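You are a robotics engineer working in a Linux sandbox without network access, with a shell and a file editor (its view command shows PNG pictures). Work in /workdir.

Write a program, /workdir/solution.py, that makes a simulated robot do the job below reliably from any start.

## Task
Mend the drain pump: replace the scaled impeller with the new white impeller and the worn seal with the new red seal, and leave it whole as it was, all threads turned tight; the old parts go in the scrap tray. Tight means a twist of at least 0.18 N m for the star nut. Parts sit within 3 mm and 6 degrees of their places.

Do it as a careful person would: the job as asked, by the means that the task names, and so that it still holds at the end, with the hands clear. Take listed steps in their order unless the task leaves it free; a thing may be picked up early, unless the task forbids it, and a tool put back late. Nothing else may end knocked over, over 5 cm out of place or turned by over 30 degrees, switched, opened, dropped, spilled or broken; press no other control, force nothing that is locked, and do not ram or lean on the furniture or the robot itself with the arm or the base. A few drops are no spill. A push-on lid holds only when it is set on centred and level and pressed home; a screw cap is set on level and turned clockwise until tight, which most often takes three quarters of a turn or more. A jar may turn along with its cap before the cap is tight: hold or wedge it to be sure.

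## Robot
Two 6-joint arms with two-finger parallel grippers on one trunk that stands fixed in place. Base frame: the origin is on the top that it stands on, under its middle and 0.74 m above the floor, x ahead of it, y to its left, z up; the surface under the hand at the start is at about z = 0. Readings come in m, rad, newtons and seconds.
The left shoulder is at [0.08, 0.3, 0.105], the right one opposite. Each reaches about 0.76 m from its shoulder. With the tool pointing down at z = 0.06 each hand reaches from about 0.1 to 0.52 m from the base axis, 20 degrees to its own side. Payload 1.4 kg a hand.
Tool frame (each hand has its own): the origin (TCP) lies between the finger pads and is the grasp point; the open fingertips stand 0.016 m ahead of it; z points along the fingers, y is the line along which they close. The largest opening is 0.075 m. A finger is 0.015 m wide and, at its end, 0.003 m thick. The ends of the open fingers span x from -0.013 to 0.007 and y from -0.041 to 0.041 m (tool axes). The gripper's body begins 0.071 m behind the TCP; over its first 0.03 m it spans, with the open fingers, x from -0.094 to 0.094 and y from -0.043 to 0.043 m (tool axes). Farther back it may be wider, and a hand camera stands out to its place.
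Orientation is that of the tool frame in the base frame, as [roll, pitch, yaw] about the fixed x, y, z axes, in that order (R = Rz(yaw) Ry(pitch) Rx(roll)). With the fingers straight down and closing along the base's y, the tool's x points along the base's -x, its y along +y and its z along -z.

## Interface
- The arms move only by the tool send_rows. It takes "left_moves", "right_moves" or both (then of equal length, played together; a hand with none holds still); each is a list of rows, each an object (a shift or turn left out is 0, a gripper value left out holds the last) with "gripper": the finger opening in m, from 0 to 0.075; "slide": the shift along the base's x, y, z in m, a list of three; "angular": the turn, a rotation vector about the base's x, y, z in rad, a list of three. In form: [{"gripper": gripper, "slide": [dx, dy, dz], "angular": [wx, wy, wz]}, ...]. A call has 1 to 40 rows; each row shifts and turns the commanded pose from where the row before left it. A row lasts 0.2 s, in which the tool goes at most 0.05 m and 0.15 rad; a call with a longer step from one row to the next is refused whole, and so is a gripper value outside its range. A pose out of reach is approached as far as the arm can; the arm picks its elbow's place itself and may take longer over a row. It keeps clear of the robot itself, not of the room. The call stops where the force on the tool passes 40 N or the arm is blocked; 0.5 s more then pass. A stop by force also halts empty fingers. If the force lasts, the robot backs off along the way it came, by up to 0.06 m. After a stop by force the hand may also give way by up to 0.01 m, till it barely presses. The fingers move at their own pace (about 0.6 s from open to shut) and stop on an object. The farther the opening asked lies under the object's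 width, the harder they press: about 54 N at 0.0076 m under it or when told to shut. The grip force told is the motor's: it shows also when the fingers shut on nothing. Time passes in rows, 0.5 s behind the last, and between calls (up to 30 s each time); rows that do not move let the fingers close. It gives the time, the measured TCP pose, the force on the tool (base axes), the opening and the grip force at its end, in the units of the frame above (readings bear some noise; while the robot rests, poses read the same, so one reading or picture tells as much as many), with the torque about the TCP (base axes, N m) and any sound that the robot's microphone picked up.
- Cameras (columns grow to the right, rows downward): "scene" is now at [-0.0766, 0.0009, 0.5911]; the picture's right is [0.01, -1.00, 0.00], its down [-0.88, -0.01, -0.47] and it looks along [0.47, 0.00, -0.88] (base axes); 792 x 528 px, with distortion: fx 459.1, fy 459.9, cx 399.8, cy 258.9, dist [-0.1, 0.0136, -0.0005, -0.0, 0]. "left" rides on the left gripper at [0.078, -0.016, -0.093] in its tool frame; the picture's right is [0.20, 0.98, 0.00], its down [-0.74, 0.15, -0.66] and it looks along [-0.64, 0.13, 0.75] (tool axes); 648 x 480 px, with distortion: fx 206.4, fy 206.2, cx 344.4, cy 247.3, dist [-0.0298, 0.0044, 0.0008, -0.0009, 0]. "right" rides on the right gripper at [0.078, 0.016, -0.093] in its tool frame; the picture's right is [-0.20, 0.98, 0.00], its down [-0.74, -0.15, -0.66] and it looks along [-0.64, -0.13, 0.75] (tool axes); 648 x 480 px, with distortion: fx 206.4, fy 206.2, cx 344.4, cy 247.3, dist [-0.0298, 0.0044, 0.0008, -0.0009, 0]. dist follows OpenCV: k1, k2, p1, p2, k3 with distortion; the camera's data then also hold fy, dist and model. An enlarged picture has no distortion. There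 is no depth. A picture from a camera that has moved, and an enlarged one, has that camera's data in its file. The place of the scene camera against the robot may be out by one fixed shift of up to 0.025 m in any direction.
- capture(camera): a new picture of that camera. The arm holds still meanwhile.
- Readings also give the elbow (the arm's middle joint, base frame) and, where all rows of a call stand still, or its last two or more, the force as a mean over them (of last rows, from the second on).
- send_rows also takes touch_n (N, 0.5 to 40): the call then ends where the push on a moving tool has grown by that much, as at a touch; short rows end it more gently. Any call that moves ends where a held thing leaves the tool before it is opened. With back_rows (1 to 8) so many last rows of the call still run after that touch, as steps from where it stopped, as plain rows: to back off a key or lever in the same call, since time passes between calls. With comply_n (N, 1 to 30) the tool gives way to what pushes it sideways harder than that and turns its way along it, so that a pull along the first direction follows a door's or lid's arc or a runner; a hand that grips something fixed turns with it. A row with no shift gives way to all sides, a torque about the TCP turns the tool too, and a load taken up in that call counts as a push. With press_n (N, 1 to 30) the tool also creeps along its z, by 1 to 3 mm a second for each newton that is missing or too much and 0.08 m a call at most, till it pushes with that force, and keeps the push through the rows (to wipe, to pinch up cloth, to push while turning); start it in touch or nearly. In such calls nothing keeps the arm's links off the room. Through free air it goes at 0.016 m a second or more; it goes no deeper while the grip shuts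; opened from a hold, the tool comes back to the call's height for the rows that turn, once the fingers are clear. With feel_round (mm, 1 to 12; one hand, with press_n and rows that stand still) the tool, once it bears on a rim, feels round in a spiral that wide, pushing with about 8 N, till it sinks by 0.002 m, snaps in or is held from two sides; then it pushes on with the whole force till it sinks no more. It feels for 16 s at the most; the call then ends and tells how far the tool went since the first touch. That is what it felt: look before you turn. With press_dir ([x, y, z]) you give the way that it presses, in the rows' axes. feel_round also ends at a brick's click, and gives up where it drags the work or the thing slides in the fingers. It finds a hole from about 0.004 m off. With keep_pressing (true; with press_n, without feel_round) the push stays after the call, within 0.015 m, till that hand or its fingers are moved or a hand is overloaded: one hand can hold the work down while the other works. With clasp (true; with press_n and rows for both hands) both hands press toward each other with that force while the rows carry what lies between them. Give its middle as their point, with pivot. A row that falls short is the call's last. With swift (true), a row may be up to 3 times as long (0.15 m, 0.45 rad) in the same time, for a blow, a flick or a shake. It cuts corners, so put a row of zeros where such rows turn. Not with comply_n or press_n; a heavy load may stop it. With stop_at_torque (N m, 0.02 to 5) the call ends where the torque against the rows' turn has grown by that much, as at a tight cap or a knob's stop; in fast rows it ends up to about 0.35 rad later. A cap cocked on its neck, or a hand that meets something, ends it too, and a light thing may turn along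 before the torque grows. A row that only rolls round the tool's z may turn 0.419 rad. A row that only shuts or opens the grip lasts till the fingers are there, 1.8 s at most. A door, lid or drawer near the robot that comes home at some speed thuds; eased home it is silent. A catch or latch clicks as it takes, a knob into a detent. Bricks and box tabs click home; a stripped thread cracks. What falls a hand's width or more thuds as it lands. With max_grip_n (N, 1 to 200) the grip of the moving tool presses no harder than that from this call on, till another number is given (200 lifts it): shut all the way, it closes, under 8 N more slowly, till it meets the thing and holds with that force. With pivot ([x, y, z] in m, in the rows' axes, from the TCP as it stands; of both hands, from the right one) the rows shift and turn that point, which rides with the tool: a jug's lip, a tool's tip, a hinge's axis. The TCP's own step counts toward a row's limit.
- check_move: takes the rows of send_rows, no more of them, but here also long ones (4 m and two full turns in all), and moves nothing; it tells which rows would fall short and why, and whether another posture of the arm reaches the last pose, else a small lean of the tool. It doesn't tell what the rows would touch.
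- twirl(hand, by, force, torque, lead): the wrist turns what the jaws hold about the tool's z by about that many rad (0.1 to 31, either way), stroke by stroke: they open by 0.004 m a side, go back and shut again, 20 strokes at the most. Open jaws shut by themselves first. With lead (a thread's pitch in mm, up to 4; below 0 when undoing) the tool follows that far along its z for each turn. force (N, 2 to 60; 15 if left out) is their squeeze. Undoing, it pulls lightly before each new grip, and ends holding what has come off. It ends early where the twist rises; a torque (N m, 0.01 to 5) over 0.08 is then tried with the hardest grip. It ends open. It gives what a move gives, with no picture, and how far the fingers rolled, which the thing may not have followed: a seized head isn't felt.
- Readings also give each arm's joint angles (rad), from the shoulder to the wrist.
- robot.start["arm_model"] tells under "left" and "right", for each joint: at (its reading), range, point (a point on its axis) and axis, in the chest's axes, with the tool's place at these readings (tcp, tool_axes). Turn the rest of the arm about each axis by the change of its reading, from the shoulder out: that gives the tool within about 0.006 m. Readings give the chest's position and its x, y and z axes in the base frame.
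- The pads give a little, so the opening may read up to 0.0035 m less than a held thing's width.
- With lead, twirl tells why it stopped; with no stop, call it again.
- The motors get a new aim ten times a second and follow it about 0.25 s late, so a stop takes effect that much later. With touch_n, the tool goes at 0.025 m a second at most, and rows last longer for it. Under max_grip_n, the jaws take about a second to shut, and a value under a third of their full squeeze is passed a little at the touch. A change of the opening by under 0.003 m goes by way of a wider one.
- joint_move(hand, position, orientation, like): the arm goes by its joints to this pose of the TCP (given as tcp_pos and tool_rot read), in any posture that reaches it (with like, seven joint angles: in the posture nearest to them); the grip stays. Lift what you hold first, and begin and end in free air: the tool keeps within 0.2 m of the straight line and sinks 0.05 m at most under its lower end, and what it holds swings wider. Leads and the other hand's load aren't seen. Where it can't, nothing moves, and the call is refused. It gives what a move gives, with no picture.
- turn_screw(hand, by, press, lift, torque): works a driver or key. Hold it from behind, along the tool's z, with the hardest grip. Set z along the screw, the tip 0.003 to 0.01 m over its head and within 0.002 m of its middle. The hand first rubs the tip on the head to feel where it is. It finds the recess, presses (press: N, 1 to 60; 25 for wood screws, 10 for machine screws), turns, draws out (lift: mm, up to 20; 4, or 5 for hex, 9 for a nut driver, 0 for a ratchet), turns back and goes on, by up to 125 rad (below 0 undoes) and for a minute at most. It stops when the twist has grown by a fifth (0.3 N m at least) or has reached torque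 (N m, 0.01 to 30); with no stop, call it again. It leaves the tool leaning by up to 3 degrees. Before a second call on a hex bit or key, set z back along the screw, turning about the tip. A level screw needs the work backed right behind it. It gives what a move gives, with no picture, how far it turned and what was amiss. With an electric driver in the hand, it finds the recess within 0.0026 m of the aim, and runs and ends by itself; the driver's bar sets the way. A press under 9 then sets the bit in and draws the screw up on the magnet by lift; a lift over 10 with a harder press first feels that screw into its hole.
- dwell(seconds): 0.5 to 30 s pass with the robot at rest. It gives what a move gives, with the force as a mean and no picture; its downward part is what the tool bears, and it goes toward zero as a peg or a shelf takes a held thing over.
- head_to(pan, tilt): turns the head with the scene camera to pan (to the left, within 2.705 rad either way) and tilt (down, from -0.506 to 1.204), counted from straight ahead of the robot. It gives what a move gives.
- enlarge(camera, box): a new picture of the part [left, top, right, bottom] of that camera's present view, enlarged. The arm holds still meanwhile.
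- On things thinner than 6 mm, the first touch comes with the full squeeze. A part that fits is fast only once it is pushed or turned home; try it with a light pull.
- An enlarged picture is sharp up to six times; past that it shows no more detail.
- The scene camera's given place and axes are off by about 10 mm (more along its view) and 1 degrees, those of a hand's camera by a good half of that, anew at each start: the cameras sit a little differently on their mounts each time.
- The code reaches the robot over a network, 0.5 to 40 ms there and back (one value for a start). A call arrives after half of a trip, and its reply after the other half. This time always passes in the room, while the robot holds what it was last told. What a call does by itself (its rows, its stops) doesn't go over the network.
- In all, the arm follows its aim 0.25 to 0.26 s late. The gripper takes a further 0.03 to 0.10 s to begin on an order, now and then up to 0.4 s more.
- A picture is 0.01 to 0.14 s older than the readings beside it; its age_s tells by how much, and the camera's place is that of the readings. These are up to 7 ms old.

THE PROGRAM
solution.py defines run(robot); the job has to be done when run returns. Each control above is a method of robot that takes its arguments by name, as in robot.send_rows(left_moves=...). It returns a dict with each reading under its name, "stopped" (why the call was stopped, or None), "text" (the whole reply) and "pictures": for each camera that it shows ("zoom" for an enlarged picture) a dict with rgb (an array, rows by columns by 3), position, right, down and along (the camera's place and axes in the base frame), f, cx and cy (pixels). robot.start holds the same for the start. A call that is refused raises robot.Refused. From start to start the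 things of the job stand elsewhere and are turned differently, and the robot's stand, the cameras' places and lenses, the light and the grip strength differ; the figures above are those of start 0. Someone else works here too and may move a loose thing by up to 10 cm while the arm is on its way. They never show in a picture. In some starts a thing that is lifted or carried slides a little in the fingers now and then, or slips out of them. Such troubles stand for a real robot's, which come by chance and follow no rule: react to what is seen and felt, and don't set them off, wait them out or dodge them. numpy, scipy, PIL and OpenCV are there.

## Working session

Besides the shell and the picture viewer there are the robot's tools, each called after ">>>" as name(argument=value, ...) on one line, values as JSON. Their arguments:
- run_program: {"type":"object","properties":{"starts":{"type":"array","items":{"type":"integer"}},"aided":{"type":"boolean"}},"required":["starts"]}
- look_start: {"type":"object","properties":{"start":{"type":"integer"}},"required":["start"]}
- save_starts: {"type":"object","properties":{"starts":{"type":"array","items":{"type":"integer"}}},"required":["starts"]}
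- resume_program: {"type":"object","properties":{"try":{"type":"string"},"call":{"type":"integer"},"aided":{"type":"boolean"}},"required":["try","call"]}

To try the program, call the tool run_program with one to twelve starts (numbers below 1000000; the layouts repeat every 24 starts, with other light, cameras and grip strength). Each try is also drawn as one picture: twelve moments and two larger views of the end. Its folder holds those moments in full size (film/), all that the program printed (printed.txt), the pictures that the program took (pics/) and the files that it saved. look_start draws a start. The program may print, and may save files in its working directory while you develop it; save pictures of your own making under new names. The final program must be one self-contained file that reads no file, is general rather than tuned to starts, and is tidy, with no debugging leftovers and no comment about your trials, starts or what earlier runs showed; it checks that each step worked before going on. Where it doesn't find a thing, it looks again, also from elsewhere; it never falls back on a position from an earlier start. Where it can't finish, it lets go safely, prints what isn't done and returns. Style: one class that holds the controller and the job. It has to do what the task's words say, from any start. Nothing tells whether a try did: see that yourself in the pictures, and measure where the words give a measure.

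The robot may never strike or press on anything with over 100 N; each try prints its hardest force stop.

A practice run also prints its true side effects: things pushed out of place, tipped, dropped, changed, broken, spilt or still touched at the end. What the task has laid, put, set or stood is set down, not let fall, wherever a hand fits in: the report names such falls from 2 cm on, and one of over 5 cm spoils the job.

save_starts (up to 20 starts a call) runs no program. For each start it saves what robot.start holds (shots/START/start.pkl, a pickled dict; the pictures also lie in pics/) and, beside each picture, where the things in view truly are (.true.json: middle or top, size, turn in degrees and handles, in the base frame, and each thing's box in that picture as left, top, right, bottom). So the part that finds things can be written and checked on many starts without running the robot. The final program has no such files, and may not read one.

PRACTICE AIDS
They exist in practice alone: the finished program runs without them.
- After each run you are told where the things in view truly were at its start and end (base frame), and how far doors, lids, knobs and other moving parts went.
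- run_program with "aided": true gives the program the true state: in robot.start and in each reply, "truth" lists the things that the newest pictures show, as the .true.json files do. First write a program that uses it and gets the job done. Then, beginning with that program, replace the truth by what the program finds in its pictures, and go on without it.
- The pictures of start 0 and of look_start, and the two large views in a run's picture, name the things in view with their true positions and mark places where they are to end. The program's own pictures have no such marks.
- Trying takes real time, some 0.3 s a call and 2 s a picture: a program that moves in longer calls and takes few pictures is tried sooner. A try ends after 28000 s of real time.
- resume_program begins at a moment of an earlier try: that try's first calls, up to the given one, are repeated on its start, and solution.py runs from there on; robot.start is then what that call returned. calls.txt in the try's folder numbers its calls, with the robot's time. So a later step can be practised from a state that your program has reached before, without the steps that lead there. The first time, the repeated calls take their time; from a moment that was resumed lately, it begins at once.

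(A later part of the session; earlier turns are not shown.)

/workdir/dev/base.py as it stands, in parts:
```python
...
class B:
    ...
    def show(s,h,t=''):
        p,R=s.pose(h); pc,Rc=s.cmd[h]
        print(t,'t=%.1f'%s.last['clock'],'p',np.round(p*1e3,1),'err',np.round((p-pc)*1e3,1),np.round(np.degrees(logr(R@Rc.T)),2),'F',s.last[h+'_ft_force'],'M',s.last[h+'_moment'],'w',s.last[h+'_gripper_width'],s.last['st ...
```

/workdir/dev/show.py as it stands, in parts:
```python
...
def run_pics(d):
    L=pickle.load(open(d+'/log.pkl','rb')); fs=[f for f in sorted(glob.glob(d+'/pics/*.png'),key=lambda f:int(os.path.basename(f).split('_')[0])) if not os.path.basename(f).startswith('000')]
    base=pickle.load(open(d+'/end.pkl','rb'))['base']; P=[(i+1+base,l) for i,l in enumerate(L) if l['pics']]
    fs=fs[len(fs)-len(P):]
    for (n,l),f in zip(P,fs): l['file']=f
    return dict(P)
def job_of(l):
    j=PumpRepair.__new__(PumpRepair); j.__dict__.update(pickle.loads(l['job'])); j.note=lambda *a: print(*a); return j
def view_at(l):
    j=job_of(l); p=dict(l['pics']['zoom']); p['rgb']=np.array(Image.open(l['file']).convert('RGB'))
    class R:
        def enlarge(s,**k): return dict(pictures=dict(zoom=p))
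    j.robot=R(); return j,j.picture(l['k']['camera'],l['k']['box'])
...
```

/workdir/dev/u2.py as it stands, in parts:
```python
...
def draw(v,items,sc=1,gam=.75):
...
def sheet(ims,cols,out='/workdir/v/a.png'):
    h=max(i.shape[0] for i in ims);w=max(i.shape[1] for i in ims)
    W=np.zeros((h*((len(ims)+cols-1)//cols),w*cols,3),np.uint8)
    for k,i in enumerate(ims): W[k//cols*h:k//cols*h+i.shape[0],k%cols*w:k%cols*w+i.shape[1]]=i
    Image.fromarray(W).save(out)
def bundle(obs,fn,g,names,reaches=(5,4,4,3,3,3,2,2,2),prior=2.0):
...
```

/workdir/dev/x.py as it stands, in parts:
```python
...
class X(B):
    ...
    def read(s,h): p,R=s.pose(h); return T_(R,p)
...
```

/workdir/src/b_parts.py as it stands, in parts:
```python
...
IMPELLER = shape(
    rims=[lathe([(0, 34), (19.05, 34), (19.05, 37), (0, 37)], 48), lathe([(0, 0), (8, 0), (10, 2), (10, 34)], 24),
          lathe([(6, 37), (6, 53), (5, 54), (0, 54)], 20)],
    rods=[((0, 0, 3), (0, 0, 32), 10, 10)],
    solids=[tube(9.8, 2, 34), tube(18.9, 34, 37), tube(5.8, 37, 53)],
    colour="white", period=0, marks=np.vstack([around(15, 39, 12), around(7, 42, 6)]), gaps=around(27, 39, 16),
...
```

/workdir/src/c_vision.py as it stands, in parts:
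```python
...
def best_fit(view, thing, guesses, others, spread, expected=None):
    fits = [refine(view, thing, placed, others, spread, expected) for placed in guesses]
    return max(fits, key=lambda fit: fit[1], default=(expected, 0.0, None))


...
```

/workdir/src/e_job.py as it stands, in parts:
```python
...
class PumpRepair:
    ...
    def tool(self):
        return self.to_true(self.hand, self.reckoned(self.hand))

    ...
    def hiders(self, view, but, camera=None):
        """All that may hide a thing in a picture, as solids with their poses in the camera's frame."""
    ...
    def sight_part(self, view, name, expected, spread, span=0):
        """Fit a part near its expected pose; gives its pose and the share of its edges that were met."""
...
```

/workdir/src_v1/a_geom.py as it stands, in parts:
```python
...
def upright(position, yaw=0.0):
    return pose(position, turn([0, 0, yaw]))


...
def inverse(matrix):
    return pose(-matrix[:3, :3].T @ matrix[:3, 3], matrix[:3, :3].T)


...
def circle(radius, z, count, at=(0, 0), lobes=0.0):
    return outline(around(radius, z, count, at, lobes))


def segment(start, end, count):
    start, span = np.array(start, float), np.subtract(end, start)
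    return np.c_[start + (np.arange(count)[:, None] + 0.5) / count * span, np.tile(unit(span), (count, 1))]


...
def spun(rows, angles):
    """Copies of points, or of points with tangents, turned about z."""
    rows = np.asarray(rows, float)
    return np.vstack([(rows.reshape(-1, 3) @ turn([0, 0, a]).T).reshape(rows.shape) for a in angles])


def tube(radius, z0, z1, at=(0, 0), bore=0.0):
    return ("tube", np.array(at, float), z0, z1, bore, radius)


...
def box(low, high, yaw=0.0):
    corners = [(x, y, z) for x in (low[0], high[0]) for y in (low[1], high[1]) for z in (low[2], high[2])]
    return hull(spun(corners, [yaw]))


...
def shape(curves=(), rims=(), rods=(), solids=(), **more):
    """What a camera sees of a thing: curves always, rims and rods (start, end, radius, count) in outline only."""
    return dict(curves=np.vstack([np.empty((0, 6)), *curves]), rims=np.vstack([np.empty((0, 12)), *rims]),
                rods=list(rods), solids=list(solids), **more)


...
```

>>> run_program(starts=[2,3,4,5,6,7,10,23], aided=true)

```text
start 2: the program ran to its end; ended at 1765 s after 960 calls; force stops 0; side effects: none; picture: runs/014_start2/film.png
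truly, at the start (base frame, m): white impeller middle [0.098, -0.123, 0.027], turned -106.0 degrees; red seal middle [0.29, -0.078, 0.021], turned -67.0 degrees; pump housing middle [0.167, 0.15, 0.091], turned -90.0 degrees; clamp ring middle [0.2, 0.15, 0.097], turned -90.0 degrees; star nut middle [0.243, 0.15, 0.105], turned -90.0 degrees; star nut middle [0.156, 0.2, 0.105], turned -90.0 degrees; star nut middle [0.156, 0.1, 0.105], turned -90.0 degrees; worn seal middle [0.185, 0.15, 0.058], turned -90.0 degrees; second bench meter range knob middle [0.363, -0.371, 0.05], turned to 0.0 degrees (shut 0.0, open 180.0); bench meter middle [0.49, -0.31, 0.045], turned -90.0 degrees; pump leaflet middle [0.488, 0.155, 0.133], turned -83.0 degrees; spares block middle [0.277, -0.048, 0.011], turned -67.0 degrees; notebook middle [0.505, -0.594, 0.007], turned -95.0 degrees; scrap tray middle [0.23, 0.477, 0.015], turned -54.0 degrees
truly, at the end (base frame, m): red seal middle [0.185, 0.15, 0.059], turned 93.0 degrees; pump housing middle [0.166, 0.15, 0.092], turned -90.0 degrees; clamp ring middle [0.199, 0.151, 0.097], turned -90.0 degrees; star nut middle [0.243, 0.15, 0.105], turned 80.0 degrees; star nut middle [0.358, 0.343, 0.013], turned -77.0 degrees; star nut middle [0.147, 0.011, 0.013], turned -99.0 degrees; worn seal middle [0.248, 0.453, 0.007], turned -44.0 degrees; scrap top [0.23, 0.477, 0.004], turned -54.0 degrees; scrap tray middle [0.23, 0.477, 0.015], turned -54.0 degrees; second bench meter range knob middle [0.363, -0.371, 0.05], turned to 0.0 degrees (shut 0.0, open 180.0); door lock middle [0.135, -0.745, 0.01], turned -82.0 degrees; notebook middle [0.505, -0.594, 0.007], turned -95.0 degrees; bench meter middle [0.49, -0.31, 0.045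], turned -90.0 degrees; brown mailer left inner wall middle [0.097, -0.86, 0.002], turned to 0.0 degrees (shut 90.0, open 0.0); brown mailer left wall top middle [0.097, -0.894, 0.002], turned to 0.0 degrees (shut 90.0, open 0.0)
truly, parts that move: second bench meter range knob turns from 0 (shut) to 180 (open) degrees: 0 at the start, 0 to 0 on the way, 0 at the end; brown mailer left inner wall turns from 90 (shut) to 0 (open) degrees: 0 at the start, 0 to 0 on the way, 0 at the end; brown mailer left wall top turns from 90 (shut) to 0 (open) degrees: 0 at the start, 0 to 0 on the way, 0 at the end
Stopped because the second nut does not stay in one place. Not done: screw on the second nut, screw on the third nut, tighten the first nut, tighten the second nut, tighten the third nut, clear the hands.

start 3: the program ran to its end; ended at 598 s after 355 calls; force stops 0; side effects: none; picture: runs/014_start3/film.png
truly, at the start (base frame, m): white impeller middle [0.313, 0.27, 0.027], turned -107.0 degrees; red seal middle [0.305, -0.081, 0.021], turned -57.0 degrees; pump housing middle [0.167, 0.15, 0.091], turned -90.0 degrees; clamp ring middle [0.2, 0.15, 0.097], turned -90.0 degrees; star nut middle [0.243, 0.15, 0.105], turned -90.0 degrees; star nut middle [0.156, 0.2, 0.105], turned -90.0 degrees; star nut middle [0.156, 0.1, 0.105], turned -90.0 degrees; worn seal middle [0.185, 0.15, 0.058], turned -90.0 degrees; scrap top [0.133, 0.499, 0.004], turned -63.0 degrees; second bench meter range knob middle [0.363, -0.37, 0.05], turned to 0.0 degrees (shut 0.0, open 180.0); pump leaflet middle [0.486, 0.27, 0.133], turned -92.0 degrees; bench meter middle [0.49, -0.31, 0.045], turned -90.0 degrees; spares block middle [0.288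, -0.054, 0.011], turned -57.0 degrees; notebook middle [0.505, -0.594, 0.007], turned -95.0 degrees; scrap tray middle [0.133, 0.499, 0.015], turned -63.0 degrees
truly, at the end (base frame, m): white impeller middle [0.311, 0.27, 0.027], turned -108.0 degrees; red seal middle [0.305, -0.081, 0.021], turned -57.0 degrees; pump housing middle [0.144, -0.064, 0.031], turned -135.0 degrees; clamp ring middle [0.214, 0.356, 0.009], turned 82.0 degrees; star nut middle [0.18, 0.007, 0.013], turned -69.0 degrees; star nut middle [0.328, 0.378, 0.013], turned -21.0 degrees; star nut middle [0.306, 0.448, 0.013], turned 9.0 degrees; scaled impeller middle [0.117, 0.533, 0.031], turned 33.0 degrees; worn seal middle [0.145, 0.471, 0.007], turned -28.0 degrees; scrap top [0.131, 0.499, 0.004], turned -64.0 degrees; scrap tray middle [0.131, 0.499, 0.015], turned -64.0 degrees; second bench meter range knob middle [0.363, -0.37, 0.05], turned to 0.0 degrees (shut 0.0, open 180.0); door lock middle [0.135, -0.745, 0.01], turned -82.0 degrees; notebook middle [0.505, -0.594, 0.007], turned -95.0 degrees; bench meter middle [0.49, -0.31, 0.045], turned -90.0 degrees; pump leaflet middle [0.486, 0.27, 0.133], turned -92.0 degrees
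truly, parts that move: second bench meter range knob turns from 0 (shut) to 180 (open) degrees: 0 at the start, 0 to 0 on the way, 0 at the end
Stopped because the white impeller is not where it was. Not done: fit the white impeller, fit the red seal, fit the housing, fit the clamp ring, screw on the first nut, screw on the second nut, screw on the third nut, tighten the first nut, tighten the second nut, tighten the third nut, clear the hands.

start 4: the program ran to its end; ended at 942 s after 638 calls; force stops 0; side effects: none; picture: runs/014_start4/film.png
truly, at the start (base frame, m): white impeller middle [0.289, -0.167, 0.027], turned -168.0 degrees; red seal middle [0.131, -0.517, 0.021], turned -111.0 degrees; pump housing middle [0.167, -0.15, 0.091], turned -90.0 degrees; clamp ring middle [0.2, -0.15, 0.097], turned -90.0 degrees; star nut middle [0.243, -0.15, 0.105], turned -90.0 degrees; star nut middle [0.156, -0.1, 0.105], turned -90.0 degrees; star nut middle [0.156, -0.2, 0.105], turned -90.0 degrees; worn seal middle [0.185, -0.15, 0.058], turned -90.0 degrees; scrap top [0.234, 0.171, 0.004], turned -126.0 degrees; pump leaflet middle [0.505, -0.152, 0.133], turned -91.0 degrees; scrap tray middle [0.234, 0.171, 0.015], turned -126.0 degrees; bench meter middle [0.49, -0.61, 0.045], turned -90.0 degrees; spares block middle [0.143, -0.487, 0.011], turned -111.0 degrees; second bench meter range knob middle [0.363, -0.671, 0.05], turned to 0.0 degrees (shut 0.0, open 180.0)
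truly, at the end (base frame, m): red seal middle [0.185, -0.15, 0.058], turned -32.0 degrees; pump housing middle [0.166, -0.15, 0.091], turned -90.0 degrees; clamp ring middle [0.199, -0.15, 0.097], turned -90.0 degrees; star nut middle [0.144, -0.006, 0.013], turned 26.0 degrees; star nut middle [0.333, -0.096, 0.013], turned -72.0 degrees; star nut middle [0.248, -0.004, 0.013], turned -82.0 degrees; scaled impeller middle [0.212, 0.14, 0.031], turned -61.0 degrees; worn seal middle [0.248, 0.195, 0.007], turned -154.0 degrees; scrap top [0.231, 0.166, 0.004], turned -126.0 degrees; spares block middle [0.142, -0.487, 0.011], turned -111.0 degrees; second bench meter range knob middle [0.363, -0.671, 0.05], turned to 0.0 degrees (shut 0.0, open 180.0); bench meter middle [0.49, -0.61, 0.045], turned -90.0 degrees; scrap tray middle [0.231, 0.166, 0.015], turned -126.0 degrees
truly, parts that move: second bench meter range knob turns from 0 (shut) to 180 (open) degrees: 0 at the start, 0 to 0 on the way, 0 at the end
Stopped because the hand cannot get into place. Not done: screw on the first nut, screw on the second nut, screw on the third nut, tighten the first nut, tighten the second nut, tighten the third nut, clear the hands.

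start 5: the program ran to its end; ended at 587 s after 348 calls; force stops 0; side effects: none; picture: runs/014_start5/film.png
truly, at the start (base frame, m): white impeller middle [0.393, -0.246, 0.027], turned 154.0 degrees; red seal middle [0.156, -0.172, 0.021], turned -123.0 degrees; pump housing middle [0.167, 0.05, 0.091], turned -90.0 degrees; clamp ring middle [0.2, 0.05, 0.097], turned -90.0 degrees; star nut middle [0.243, 0.05, 0.105], turned -90.0 degrees; star nut middle [0.156, 0.1, 0.105], turned -90.0 degrees; star nut middle [0.156, 0.0, 0.105], turned -90.0 degrees; scrap top [0.26, 0.36, 0.004], turned -64.0 degrees; bench meter middle [0.49, -0.41, 0.045], turned -90.0 degrees; scrap tray middle [0.26, 0.36, 0.015], turned -64.0 degrees; second bench meter range knob middle [0.363, -0.471, 0.05], turned to 0.0 degrees (shut 0.0, open 180.0); pump leaflet middle [0.503, 0.092, 0.133], turned -94.0 degrees; spares block middle [0.173, -0.145, 0.011], turned -123.0 degrees; notebook middle [0.505, -0.694, 0.007], turned -95.0 degrees
truly, at the end (base frame, m): white impeller middle [0.393, -0.246, 0.027], turned 154.0 degrees; red seal middle [0.156, -0.172, 0.021], turned -123.0 degrees; pump housing middle [0.334, 0.07, 0.031], turned 168.0 degrees; clamp ring middle [0.173, 0.534, 0.009], turned 30.0 degrees; star nut middle [0.309, 0.171, 0.013], turned -40.0 degrees; star nut middle [0.349, 0.231, 0.013], turned -21.0 degrees; star nut middle [0.24, 0.194, 0.013], turned -40.0 degrees; scaled impeller middle [0.247, 0.39, 0.031], turned 5.0 degrees; worn seal middle [0.275, 0.333, 0.007], turned -77.0 degrees; scrap top [0.261, 0.355, 0.004], turned -64.0 degrees; second bench meter range knob middle [0.363, -0.471, 0.05], turned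 to 0.0 degrees (shut 0.0, open 180.0); scrap tray middle [0.261, 0.355, 0.015], turned -64.0 degrees; bench meter middle [0.49, -0.41, 0.045], turned -90.0 degrees; spares block middle [0.173, -0.145, 0.011], turned -123.0 degrees; door lock middle [0.135, -0.845, 0.01], turned -82.0 degrees; notebook middle [0.505, -0.694, 0.007], turned -95.0 degrees
truly, parts that move: second bench meter range knob turns from 0 (shut) to 180 (open) degrees: 0 at the start, 0 to 0 on the way, 0 at the end
Stopped because the white impeller is not where it was. Not done: fit the white impeller, fit the red seal, fit the housing, fit the clamp ring, screw on the first nut, screw on the second nut, screw on the third nut, tighten the first nut, tighten the second nut, tighten the third nut, clear the hands.

start 6: the program ran to its end; ended at 438 s after 296 calls; force stops 0; side effects: none; picture: runs/014_start6/film.png
truly, at the start (base frame, m): white impeller middle [0.211, -0.193, 0.027], turned 50.0 degrees; red seal middle [0.262, -0.423, 0.021], turned -102.0 degrees; pump housing middle [0.167, -0.05, 0.091], turned -90.0 degrees; clamp ring middle [0.2, -0.05, 0.097], turned -90.0 degrees; star nut middle [0.243, -0.05, 0.105], turned -90.0 degrees; star nut middle [0.156, 0.0, 0.105], turned -90.0 degrees; star nut middle [0.156, -0.1, 0.105], turned -90.0 degrees; scrap top [0.288, 0.243, 0.004], turned -103.0 degrees; scrap tray middle [0.288, 0.243, 0.015], turned -103.0 degrees; spares block middle [0.269, -0.392, 0.011], turned -102.0 degrees; bench meter middle [0.49, -0.51, 0.045], turned -90.0 degrees; second bench meter range knob middle [0.363, -0.571, 0.05], turned to 0.0 degrees (shut 0.0, open 180.0); pump leaflet middle [0.482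, 0.004, 0.133], turned -90.0 degrees
truly, at the end (base frame, m): white impeller middle [0.211, -0.193, 0.027], turned 50.0 degrees; red seal middle [0.262, -0.423, 0.021], turned -102.0 degrees; pump housing middle [0.124, 0.12, 0.031], turned -164.0 degrees; clamp ring middle [0.184, -0.529, 0.009], turned 139.0 degrees; star nut middle [0.289, -0.241, 0.013], turned -121.0 degrees; star nut middle [0.35, -0.288, 0.013], turned -160.0 degrees; star nut middle [0.311, -0.169, 0.013], turned 131.0 degrees; scaled impeller middle [0.185, -0.05, 0.053], turned -90.0 degrees; worn seal middle [0.185, -0.05, 0.059], turned -90.0 degrees; scrap top [0.288, 0.243, 0.004], turned -103.0 degrees; spares block middle [0.269, -0.392, 0.011], turned -102.0 degrees; second bench meter range knob middle [0.363, -0.571, 0.05], turned to 0.0 degrees (shut 0.0, open 180.0); scrap tray middle [0.288, 0.243, 0.015], turned -103.0 degrees; bench meter middle [0.49, -0.51, 0.045], turned -90.0 degrees
truly, parts that move: second bench meter range knob turns from 0 (shut) to 180 (open) degrees: 0 at the start, 0 to 0 on the way, 0 at the end
Stopped because the worn seal is out of reach. Not done: scrap the worn seal, scrap the scaled impeller, fit the white impeller, fit the red seal, fit the housing, fit the clamp ring, screw on the first nut, screw on the second nut, screw on the third nut, tighten the first nut, tighten the second nut, tighten the third nut, clear the hands.

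start 7: the program ran to its end; ended at 1245 s after 865 calls; force stops 0; side effects: none; picture: runs/014_start7/film.png
truly, at the start (base frame, m): white impeller middle [0.182, -0.186, 0.027], turned -109.0 degrees; red seal middle [0.112, -0.076, 0.021], turned -121.0 degrees; pump housing middle [0.167, 0.15, 0.091], turned -90.0 degrees; clamp ring middle [0.2, 0.15, 0.097], turned -90.0 degrees; star nut middle [0.243, 0.15, 0.105], turned -90.0 degrees; star nut middle [0.156, 0.2, 0.105], turned -90.0 degrees; star nut middle [0.156, 0.1, 0.105], turned -90.0 degrees; scrap top [0.217, 0.376, 0.004], turned -75.0 degrees; second bench meter range knob middle [0.363, -0.371, 0.05], turned to 0.0 degrees (shut 0.0, open 180.0); bench meter middle [0.49, -0.31, 0.045], turned -90.0 degrees; scrap tray middle [0.217, 0.376, 0.015], turned -75.0 degrees; pump leaflet middle [0.462, 0.148, 0.133], turned -90.0 degrees; notebook middle [0.505, -0.594, 0.007], turned -95.0 degrees; spares block middle [0.128, -0.049, 0.011], turned -121.0 degrees
truly, at the end (base frame, m): red seal middle [0.185, 0.15, 0.058], turned -29.0 degrees; pump housing middle [0.166, 0.15, 0.091], turned -90.0 degrees; clamp ring middle [0.199, 0.149, 0.097], turned -90.0 degrees; star nut middle [0.243, 0.15, 0.105], turned -1.0 degrees; star nut middle [0.156, 0.2, 0.105], turned -1.0 degrees; star nut middle [0.156, 0.1, 0.105], turned 2.0 degrees; scaled impeller middle [0.21, 0.409, 0.031], turned -2.0 degrees; worn seal middle [0.226, 0.352, 0.007], turned -73.0 degrees; scrap top [0.217, 0.376, 0.004], turned -75.0 degrees; scrap tray middle [0.217, 0.376, 0.015], turned -75.0 degrees; second bench meter range knob middle [0.363, -0.371, 0.05], turned to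 0.0 degrees (shut 0.0, open 180.0); door lock middle [0.135, -0.745, 0.01], turned -82.0 degrees; notebook middle [0.505, -0.594, 0.007], turned -95.0 degrees; bench meter middle [0.49, -0.31, 0.045], turned -90.0 degrees; brown mailer left inner wall middle [0.097, -0.86, 0.002], turned to 0.0 degrees (shut 90.0, open 0.0); brown mailer left wall top middle [0.097, -0.894, 0.002], turned to 0.0 degrees (shut 90.0, open 0.0)
truly, parts that move: second bench meter range knob turns from 0 (shut) to 180 (open) degrees: 0 at the start, 0 to 0 on the way, 0 at the end; brown mailer left inner wall turns from 90 (shut) to 0 (open) degrees: 0 at the start, 0 to 0 on the way, 0 at the end; brown mailer left wall top turns from 90 (shut) to 0 (open) degrees: 0 at the start, 0 to 0 on the way, 0 at the end

start 10: the program ran to its end; ended at 596 s after 355 calls; force stops 0; side effects: none; picture: runs/014_start10/film.png
truly, at the start (base frame, m): white impeller middle [0.081, -0.075, 0.027], turned -155.0 degrees; red seal middle [0.31, -0.295, 0.021], turned -89.0 degrees; pump housing middle [0.167, 0.05, 0.091], turned -90.0 degrees; clamp ring middle [0.2, 0.05, 0.097], turned -90.0 degrees; star nut middle [0.243, 0.05, 0.105], turned -90.0 degrees; star nut middle [0.156, 0.1, 0.105], turned -90.0 degrees; star nut middle [0.156, 0.0, 0.105], turned -90.0 degrees; worn seal middle [0.185, 0.05, 0.058], turned -90.0 degrees; scrap top [0.212, 0.377, 0.004], turned -93.0 degrees; spares block middle [0.309, -0.263, 0.011], turned -89.0 degrees; bench meter middle [0.49, -0.41, 0.045], turned -90.0 degrees; scrap tray middle [0.212, 0.377, 0.015], turned -93.0 degrees; second bench meter range knob middle [0.363, -0.471, 0.05], turned to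 0.0 degrees (shut 0.0, open 180.0); pump leaflet middle [0.419, 0.065, 0.133], turned -86.0 degrees; notebook middle [0.505, -0.694, 0.007], turned -95.0 degrees
truly, at the end (base frame, m): white impeller middle [0.082, -0.074, 0.027], turned -152.0 degrees; red seal middle [0.31, -0.295, 0.021], turned -89.0 degrees; pump housing middle [0.383, 0.425, 0.031], turned -90.0 degrees; clamp ring middle [0.103, 0.531, 0.009], turned 53.0 degrees; star nut middle [0.247, 0.213, 0.013], turned -57.0 degrees; star nut middle [0.356, 0.356, 0.013], turned -1.0 degrees; star nut middle [0.188, -0.089, 0.013], turned -137.0 degrees; scaled impeller middle [0.205, 0.34, 0.031], turned 44.0 degrees; worn seal middle [0.211, 0.408, 0.007], turned -50.0 degrees; scrap top [0.209, 0.382, 0.004], turned -93.0 degrees; scrap tray middle [0.209, 0.382, 0.015], turned -93.0 degrees; second bench meter range knob middle [0.363, -0.471, 0.05], turned to 0.0 degrees (shut 0.0, open 180.0); spares block middle [0.309, -0.263, 0.011], turned -89.0 degrees; bench meter middle [0.49, -0.41, 0.045], turned -90.0 degrees; door lock middle [0.135, -0.845, 0.01], turned -82.0 degrees; notebook middle [0.505, -0.694, 0.007], turned -95.0 degrees
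truly, parts that move: second bench meter range knob turns from 0 (shut) to 180 (open) degrees: 0 at the start, 0 to 0 on the way, 0 at the end
Stopped because the fingers missed the white impeller. Not done: fit the white impeller, fit the red seal, fit the housing, fit the clamp ring, screw on the first nut, screw on the second nut, screw on the third nut, tighten the first nut, tighten the second nut, tighten the third nut, clear the hands.

start 23: the program ran to its end; ended at 900 s after 641 calls; force stops 0; side effects: none; picture: runs/014_start23/film.png
truly, at the start (base frame, m): white impeller middle [0.09, -0.469, 0.027], turned 122.0 degrees; red seal middle [0.243, -0.421, 0.021], turned -128.0 degrees; pump housing middle [0.167, -0.15, 0.091], turned -90.0 degrees; clamp ring middle [0.2, -0.15, 0.097], turned -90.0 degrees; star nut middle [0.243, -0.15, 0.105], turned -90.0 degrees; star nut middle [0.156, -0.1, 0.105], turned -90.0 degrees; star nut middle [0.156, -0.2, 0.105], turned -90.0 degrees; scrap top [0.247, 0.064, 0.004], turned -89.0 degrees; spares block middle [0.263, -0.396, 0.011], turned -128.0 degrees; pump leaflet middle [0.479, -0.229, 0.133], turned -91.0 degrees; scrap tray middle [0.247, 0.064, 0.015], turned -89.0 degrees; bench meter middle [0.49, -0.61, 0.045], turned -90.0 degrees; second bench meter range knob middle [0.363, -0.671, 0.05], turned to 0.0 degrees (shut 0.0, open 180.0)
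truly, at the end (base frame, m): pump housing middle [0.166, -0.15, 0.091], turned -90.0 degrees; clamp ring middle [0.199, -0.15, 0.097], turned -90.0 degrees; star nut middle [0.334, -0.134, 0.013], turned -62.0 degrees; star nut middle [0.127, -0.002, 0.013], turned -82.0 degrees; star nut middle [0.235, -0.289, 0.013], turned -126.0 degrees; scaled impeller middle [0.247, 0.095, 0.031], turned 170.0 degrees; worn seal middle [0.249, 0.035, 0.007], turned -33.0 degrees; scrap top [0.249, 0.063, 0.004], turned -88.0 degrees; spares block middle [0.263, -0.396, 0.011], turned -128.0 degrees; second bench meter range knob middle [0.363, -0.671, 0.05], turned to 0.0 degrees (shut 0.0, open 180.0); bench meter middle [0.49, -0.61, 0.045], turned -90.0 degrees; pump leaflet middle [0.479, -0.229, 0.133], turned -91.0 degrees
truly, parts that move: second bench meter range knob turns from 0 (shut) to 180 (open) degrees: 0 at the start, 0 to 0 on the way, 0 at the end
Stopped because the hand cannot get into place. Not done: screw on the first nut, screw on the second nut, screw on the third nut, tighten the first nut, tighten the second nut, tighten the third nut, clear the hands.
```

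```bash
cd /workdir; cat > dev/m.sh <<'E'
#!/bin/bash
# mishaps with context: m.sh run [ctx] [max]
for r in /workdir/runs/$1*; do echo "## $(basename $r) $(tail -1 $r/out.txt)"; grep -v "pump q0.[789]" $r/out.txt | grep -B${2:-3} -m${3:-2} -E "MISHAP|GIVE UP|Traceback" | sed -e 's/np.float64(\([-0-9]*\.[0-9][0-9]\)[0-9e-]*)/\1/g' -e 's/LookupError//' -e 's/  */ /g' | cut -c1-190; done
E
chmod +x dev/m.sh; dev/m.sh 014 5 2
```

```text
## 014_start10 355/596 END real 631
292/491 ===== fit the white impeller
293/491 plan white impeller left -27.8 [ 0. 0. -0.3]
296/502 relocate white impeller 0.8248455 [-2. -0.6 0.1]
298/504 standing q0.64 [-0.1 0.4 1.6 0.9 -0. -0.2]
300/506 standing q0.47 [-0.2 0.5 1.1 -0.2 0.2 1.7]
300/506 MISHAP ('the white impeller is not where it was') 
303/510 plan white impeller left -29.1 [ 0. 0. -0.3]
305/516 relocate white impeller 0.78586996 [ 0.2 0.1 -0.9]
307/518 standing q0.60 [ 0.3 0.3 1.3 0.8 -0.1 -1.1]
309/519 standing q0.66 [-0.3 -0.9 -0.9 -0.6 0.2 6.2]
311/522 MISHAP ('the fingers missed the white impeller') 
## 014_start2 960/1765 END real 1835
79/155 ===== take off the second nut
82/163 nut q0.76 aside 0.3 above 0.2 askew 0.4 TRUE [156, 200, 105] yaw -90.0 tilt 0
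112/229 pull 0.2 [-3.4, -4.0, -12.3]
117/239 pull 9.4 [-0.3, 0.0, -1.0]
118/240 short out of reach head pan, tilt: [0.393, 1.138]
118/240 MISHAP ('the left arm was stopped: out of reach') 
--
601/949 search second nut 0.23209414 [ 2.9 42.6 -1.8]
603/953 search second nut 0.45201778 [ 223.6 174.2 0.2]
605/958 search second nut 0.19539116 [-38.4 715.3 -2.5]
607/964 search second nut 0.3618207 [ 260.2 143.1 0.2]
609/969 search second nut 0.7291428 [153.4 -0.3 -4.6]
609/969 MISHAP ('the second nut does not stay in one place') 
## 014_start23 641/900 END real 1060
159/305 pull 0.3 [2.0, -0.4, -11.4]
164/315 pull 0.3 [1.5, -0.6, -9.8]
169/325 pull 0.6 [1.7, -1.9, -12.2]
174/335 pull 8.0 [-0.6, 0.3, -0.7]
175/336 short out of reach head pan, tilt: [-0.328, 1.162]
175/336 MISHAP ('the right arm was stopped: out of reach') 
--
457/657 standing q0.68 [-1. -1.1 3.3 -0.4 0.1 0.6]
459/659 standing q0.85 [-0.4 -1.1 1.7 -0.2 -0.1 0.3]
463/664 held q0.90 moved [-0.6 0.4 0.2 -0.2 0. -0.3]
467/669 held q0.90 moved [-0. -0.1 0.1 0. 0.2 59.5]
467/669 line up 14.5 [ 3. 5.1 27.8 0.3 0.3 0. ]
467/669 MISHAP ('the hand cannot get into place') 
## 014_start3 355/598 END real 604
255/449 held q0.60 moved [ 0.3 0.4 -0.4 -0.2 0.1 3.8]
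257/452 standing q0.97 [ 3.3 -0.3 -0.6 0. -0.5 -0. ]
263/457 set down worn seal [ 141.1 475.4 11. ] lag 7.0 [-0.3, 0.5, 5.2]
266/461 ===== scrap the scaled impeller
267/461 plan scaled impeller left -15.5 [ 0. 0. 0.]
273/476 MISHAP ('the fingers missed the scaled impeller') 
--
300/512 ===== fit the white impeller
301/512 plan white impeller left -17.6 [ 0. 0. 1.3]
303/518 relocate white impeller 0.8500604 [-0.4 0.7 -0.9]
305/520 standing q0.77 [-0.5 0.7 -2. 0.8 0.2 1.8]
307/522 standing q0.47 [-0.3 -0.8 1.1 -0.3 -0.1 -8.1]
307/522 MISHAP ('the white impeller is not where it was') 
## 014_start4 638/942 END real 1036
295/497 ===== fit the white impeller
296/497 plan white impeller right -18.9 [ 0. 0. -0.5]
299/512 relocate white impeller 0.8857174 [ 1.3 4.5 -1.5]
301/515 standing q0.80 [ 0.1 1. -0.5 0. -0.3 -3.9]
303/516 standing q0.32 [ 1. -0.4 -0.6 0. -0.1 0.9]
303/516 MISHAP ('the white impeller is not where it was') 
--
479/697 standing q0.70 [-2. -0.8 4.1 -0.3 -0. 0.5]
481/699 standing q0.87 [-1. 0.5 0.8 0.5 -0.2 0.5]
485/704 held q0.86 moved [-0.1 -1.3 0. 0. -0.3 -0. ]
489/713 held q0.94 moved [ 0.1 0. -0.1 0.2 0. 59.3]
489/713 line up 14.5 [ 2.8 0.6 23.8 -0.2 -0. 0. ]
489/713 MISHAP ('the hand cannot get into place') 
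## 014_start5 348/587 END real 591
292/494 ===== fit the white impeller
293/494 plan white impeller right -20.0 [-0. -0.1 -0. ]
296/504 eye 0.97 [ 0.7 7.3 1.6 0. -0. -0. ]
304/524 relocate white impeller 0.9181531 [-12.1 -7.9 -1.3]
306/526 standing q0.50 [-1.5 0.2 0.4 -0.4 0.1 3.4]
306/526 MISHAP ('the white impeller is not where it was') 
309/530 plan white impeller right -17.0 [ 0. 0. 0.2]
311/534 relocate white impeller 0.9174252 [-0.7 0.8 0.1]
313/536 standing q0.50 [-1.3 0.4 1. -0.5 0. -5.9]
313/536 MISHAP ('the white impeller is not where it was') 
## 014_start6 296/438 END real 500
289/421 allowed left hand would fall short: row 5, 6, 7, 8, 9, 10, 11 (row 5: the arm would meet the other arm; short by 0.062 m and 0.209 rad; no clear posture reach
290/421 allowed left hand would fall short: row 7, 8, 9, 10, 11, 12, 13 (row 7: the arm would meet the other arm; short by 0.027 m and 0.122 rad; no clear posture rea
291/421 allowed left hand would fall short: row 7, 8, 9, 10, 11, 12, 13 (row 7: the arm would meet the other arm; short by 0.045 m and 0.227 rad; no clear posture rea
292/421 allowed left hand would fall short: row 7, 8, 9, 10, 11, 12, 13 (row 7: the arm would meet the other arm; short by 0.044 m and 0.244 rad; no clear posture rea
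293/421 allowed left hand would fall short: row 5, 6, 7, 8, 9, 10, 11 (row 5: the arm would meet the other arm; short by 0.07 m and 0.209 rad; no clear posture reache
293/421 GIVE UP the worn seal is out of reach
## 014_start7 865/1245 END real 1423
117/228 pull 0.5 [-1.6, 0.0, -10.2]
122/238 pull 7.9 [-0.3, 0.4, -0.4]
124/239 held q0.89 moved [-0.1 0.2 -4.5 0.4 0.2 55.6]
125/239 park second nut [320. 188. -0.] [ 0. -0. 2.]
126/242 short out of reach head pan, tilt: [0.278, 1.148]
126/242 MISHAP ('the left arm was stopped: out of reach') 
--
310/511 ===== fit the white impeller
311/511 plan white impeller left -23.4 [-0. -0.3 0. ]
314/522 relocate white impeller 0.7466086 [-4.1 -6.1 0.3]
316/524 standing q0.67 [-1.6 2.3 2.3 1.3 0.4 4.2]
318/525 standing q0.43 [-0.4 -0.3 -0.9 -0.4 0. 1. ]
318/525 MISHAP ('the white impeller is not where it was') 
```

```bash
cd /workdir; python3 - <<'E'
import pickle,glob
for r in sorted(glob.glob('runs/014*')):
    L=pickle.load(open(r+'/log.pkl','rb')); W=[]
    for i,l in enumerate(L):
        if l['name']=='send_rows' and 'max_grip_n' in l['k']:
            h='left' if 'left_moves' in l['k'] else 'right'; w=round(l['r'][h+'_gripper_width']*1e3,1)
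            if not 24<w<26.2: W.append((i+1,w))
    print(r[-7:],W)
E
cat > /tmp/a.py <<'E'
import sys; sys.argv=['x','012_start1']; __name__='x'
exec(open('/workdir/dev/show.py').read())
ims=[]
for r,ns in (('014_start10',(300,309)),('014_start3',(305,307)),('014_start4',(303,)),('014_start5',(306,))):
    P=run_pics('/workdir/runs/'+r)
    for n in ns:
        j,v=view_at(P[n]); T,q=j.sight_part(v,'white impeller',j.where['white impeller'],(5,4,.015),24); M=inverse(v['camera'])@T
        ims.append(draw(v,[(IMPELLER,M,j.hiders(v,'white impeller'))],600/v['rgb'].shape[1]))
sheet(ims,3)
E
python3 /tmp/a.py
```

```text
start10 [(201, 50.2), (225, 35.2), (250, 55.9), (273, 11.2), (311, 15.1), (329, 16.0), (340, 16.0), (351, 15.6)]
_start2 [(198, 49.6), (223, 35.2), (248, 56.0), (273, 11.2), (303, 11.2), (346, 55.8), (398, 35.2), (433, 49.8)]
start23 [(198, 49.6), (223, 35.2), (247, 56.0), (270, 11.2), (298, 11.2), (344, 55.9), (380, 35.0), (415, 49.0)]
_start3 [(201, 49.8), (226, 35.3), (249, 55.9), (273, 15.2), (282, 11.4)]
_start4 [(193, 49.6), (218, 35.2), (252, 55.8), (276, 11.2), (313, 11.2), (357, 55.8), (407, 35.0), (442, 50.2)]
_start5 [(202, 50.2), (225, 35.0), (250, 55.7), (273, 11.3)]
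_start6 [(193, 50.2), (216, 35.0)]
_start7 [(215, 49.6), (239, 35.2), (265, 56.0), (290, 11.2), (350, 11.2), (458, 55.8), (532, 35.2), (566, 50.0)]
```

View /workdir/v/a.png

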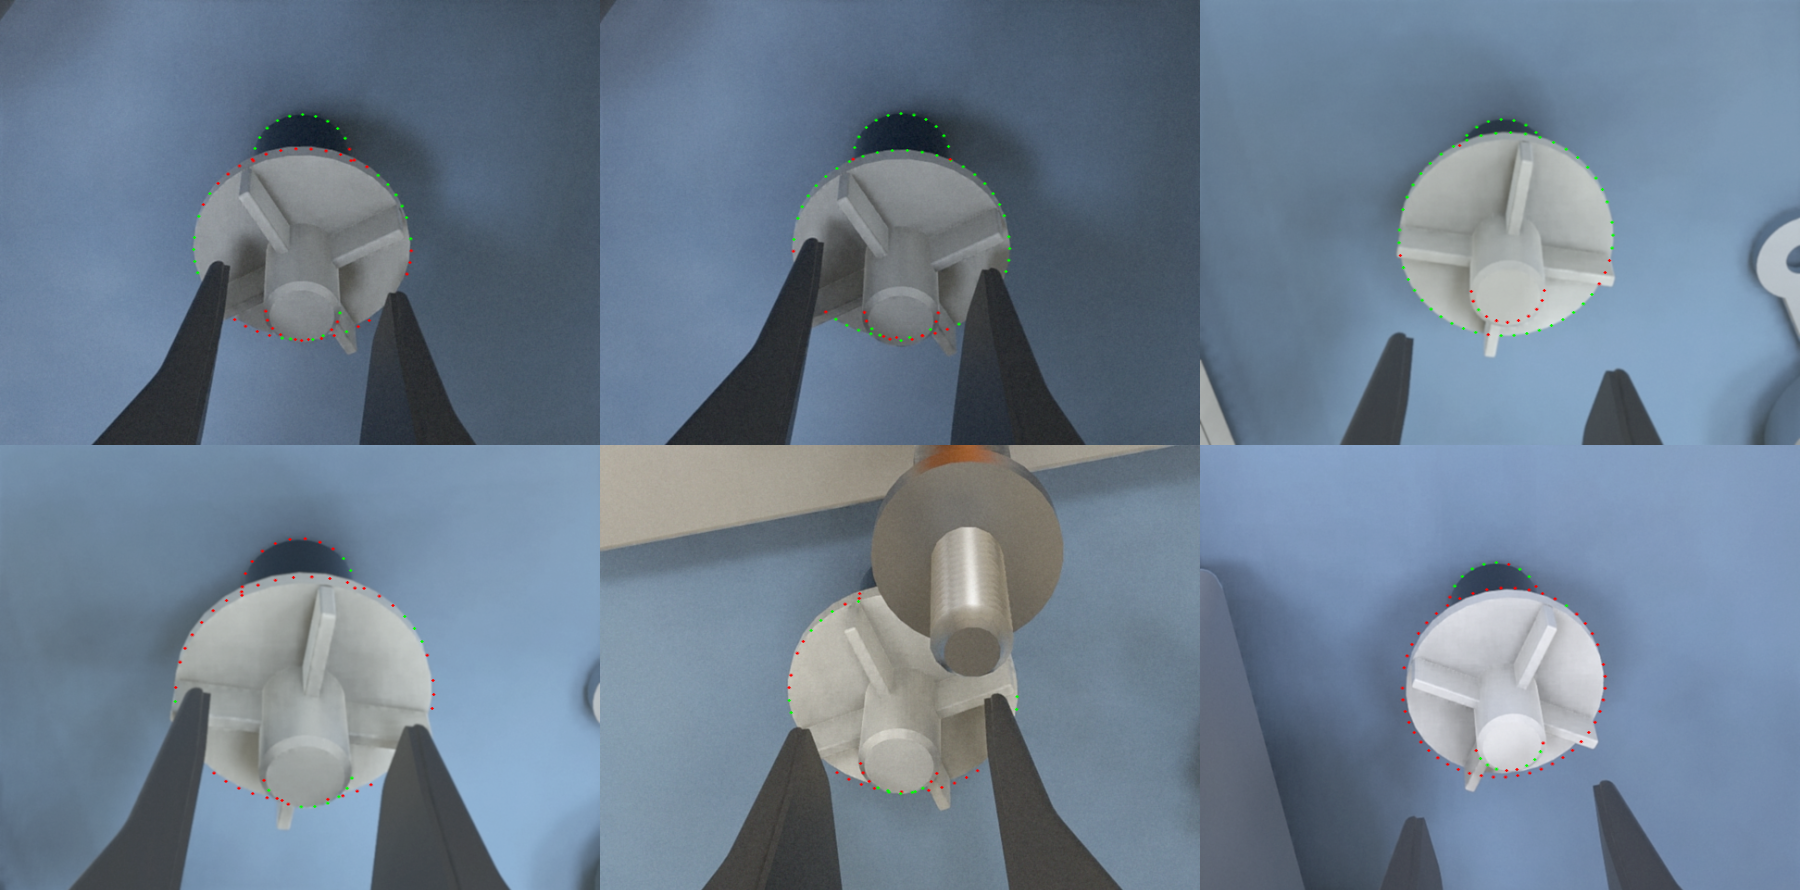

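```bash
cd /workdir; cat > /tmp/a.py <<'E'
import sys; sys.argv=['x','012_start1']; __name__='x'
exec(open('/workdir/dev/show.py').read())
Q=np.arange(4)*np.pi/2
def fn(g):
    t,L,h=g['t'],g['L'],g['h']
    vane=np.vstack([segment((7,s*t,h),(L,s*t,h),8) for s in(1,-1)]+[segment((L,-t,h),(L,t,h),2)]+[segment((L,s*t,g['z1']+1),(L,s*t,h),4) for s in(1,-1)])
    return shape(curves=[spun(vane,Q),circle(g['kc'],g['kz'],24),circle(g['R'],g['z1'],60),circle(g['R'],g['z0'],60),circle(g['kr'],g['kz2'],24),circle(g['rr'],g['rz'],30)],
      rods=[((0,0,3),(0,0,32),g['rr'],10),((0,0,39),(0,0,52),g['kr'],8)],
      solids=[tube(9.8,2,34),tube(18.8,34.2,36.9),tube(5.8,37,52.8),tube(4.8,37,53.7)]+[box((0,-1,37),(18,1,G0['h']),a) for a in Q])
G0=g=dict(t=1.0,L=18.3,h=46.,z1=37,z0=34,R=19.05,kc=5,kz=54,kr=6,kz2=53,rr=10,rz=2)
obs=[]; import itertools
for r in sorted(glob.glob('/workdir/runs/014*'))+sorted(glob.glob('/workdir/runs/012*')):
    P=run_pics(r); c=0
    for n,l in P.items():
        if l['tag'] not in('pick','held'): continue
        j=job_of(l)
        if j.past[-1]!='fit the white impeller' or c>=3: continue
        j,v=view_at(l); c+=1; T=j.tool()@j.grasp if j.held else j.where['white impeller']; O=j.hiders(v,'white impeller')
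        T=j.sight_part(v,'white impeller',T,(5,4,.015),24)[0]; M=inverse(v['camera'])@T; m=fn(g)
        M,q,_=best_fit(v,m,[M@upright((0,0,0),a) for a in np.arange(0,1.57,.07)],O,[5,5,5,.02,.02,1])
        obs.append(dict(v=v,M=M,others=O,sig=[5,5,5,.02,.02,1]))
for it in range(2):
    G0=g=bundle(obs,fn,g,['t','L','h','z0','kc','kz','kr','kz2','rr','rz'],reaches=(10,8,6,5,4,4,3,3,3,2,2))
pickle.dump((obs[::4],g),open('/tmp/imp.pkl','wb'))
sheet([draw(obs[k]['v'],[(fn(g),obs[k]['M'],obs[k]['others'])],600/obs[k]['v']['rgb'].shape[1]) for k in (0,4,8,10,13,23)],3)
E
python3 /tmp/a.py
```

```text
t=0.91, L=18.83, h=44.66, z0=33.95, kc=5.22, kz=54.99, kr=6.27, kz2=53.95, rr=9.92, rz=2.37
q [0.8  0.68 0.85 0.4  0.39 0.39 0.82 0.78 0.78 0.81 0.79 0.82 0.85 0.79 0.84 0.85 0.88 0.87 0.37 0.76 0.88 0.87 0.87 0.85 0.88 0.82 0.66 0.77 0.71 0.77]
t=0.94, L=18.82, h=44.73, z0=33.95, kc=5.22, kz=55.02, kr=6.27, kz2=53.97, rr=9.92, rz=2.31
q [0.8  0.64 0.82 0.81 0.37 0.37 0.82 0.8  0.77 0.8  0.76 0.83 0.85 0.78 0.85 0.84 0.89 0.86 0.36 0.83 0.86 0.87 0.87 0.85 0.89 0.82 0.65 0.79 0.71 0.76]
```

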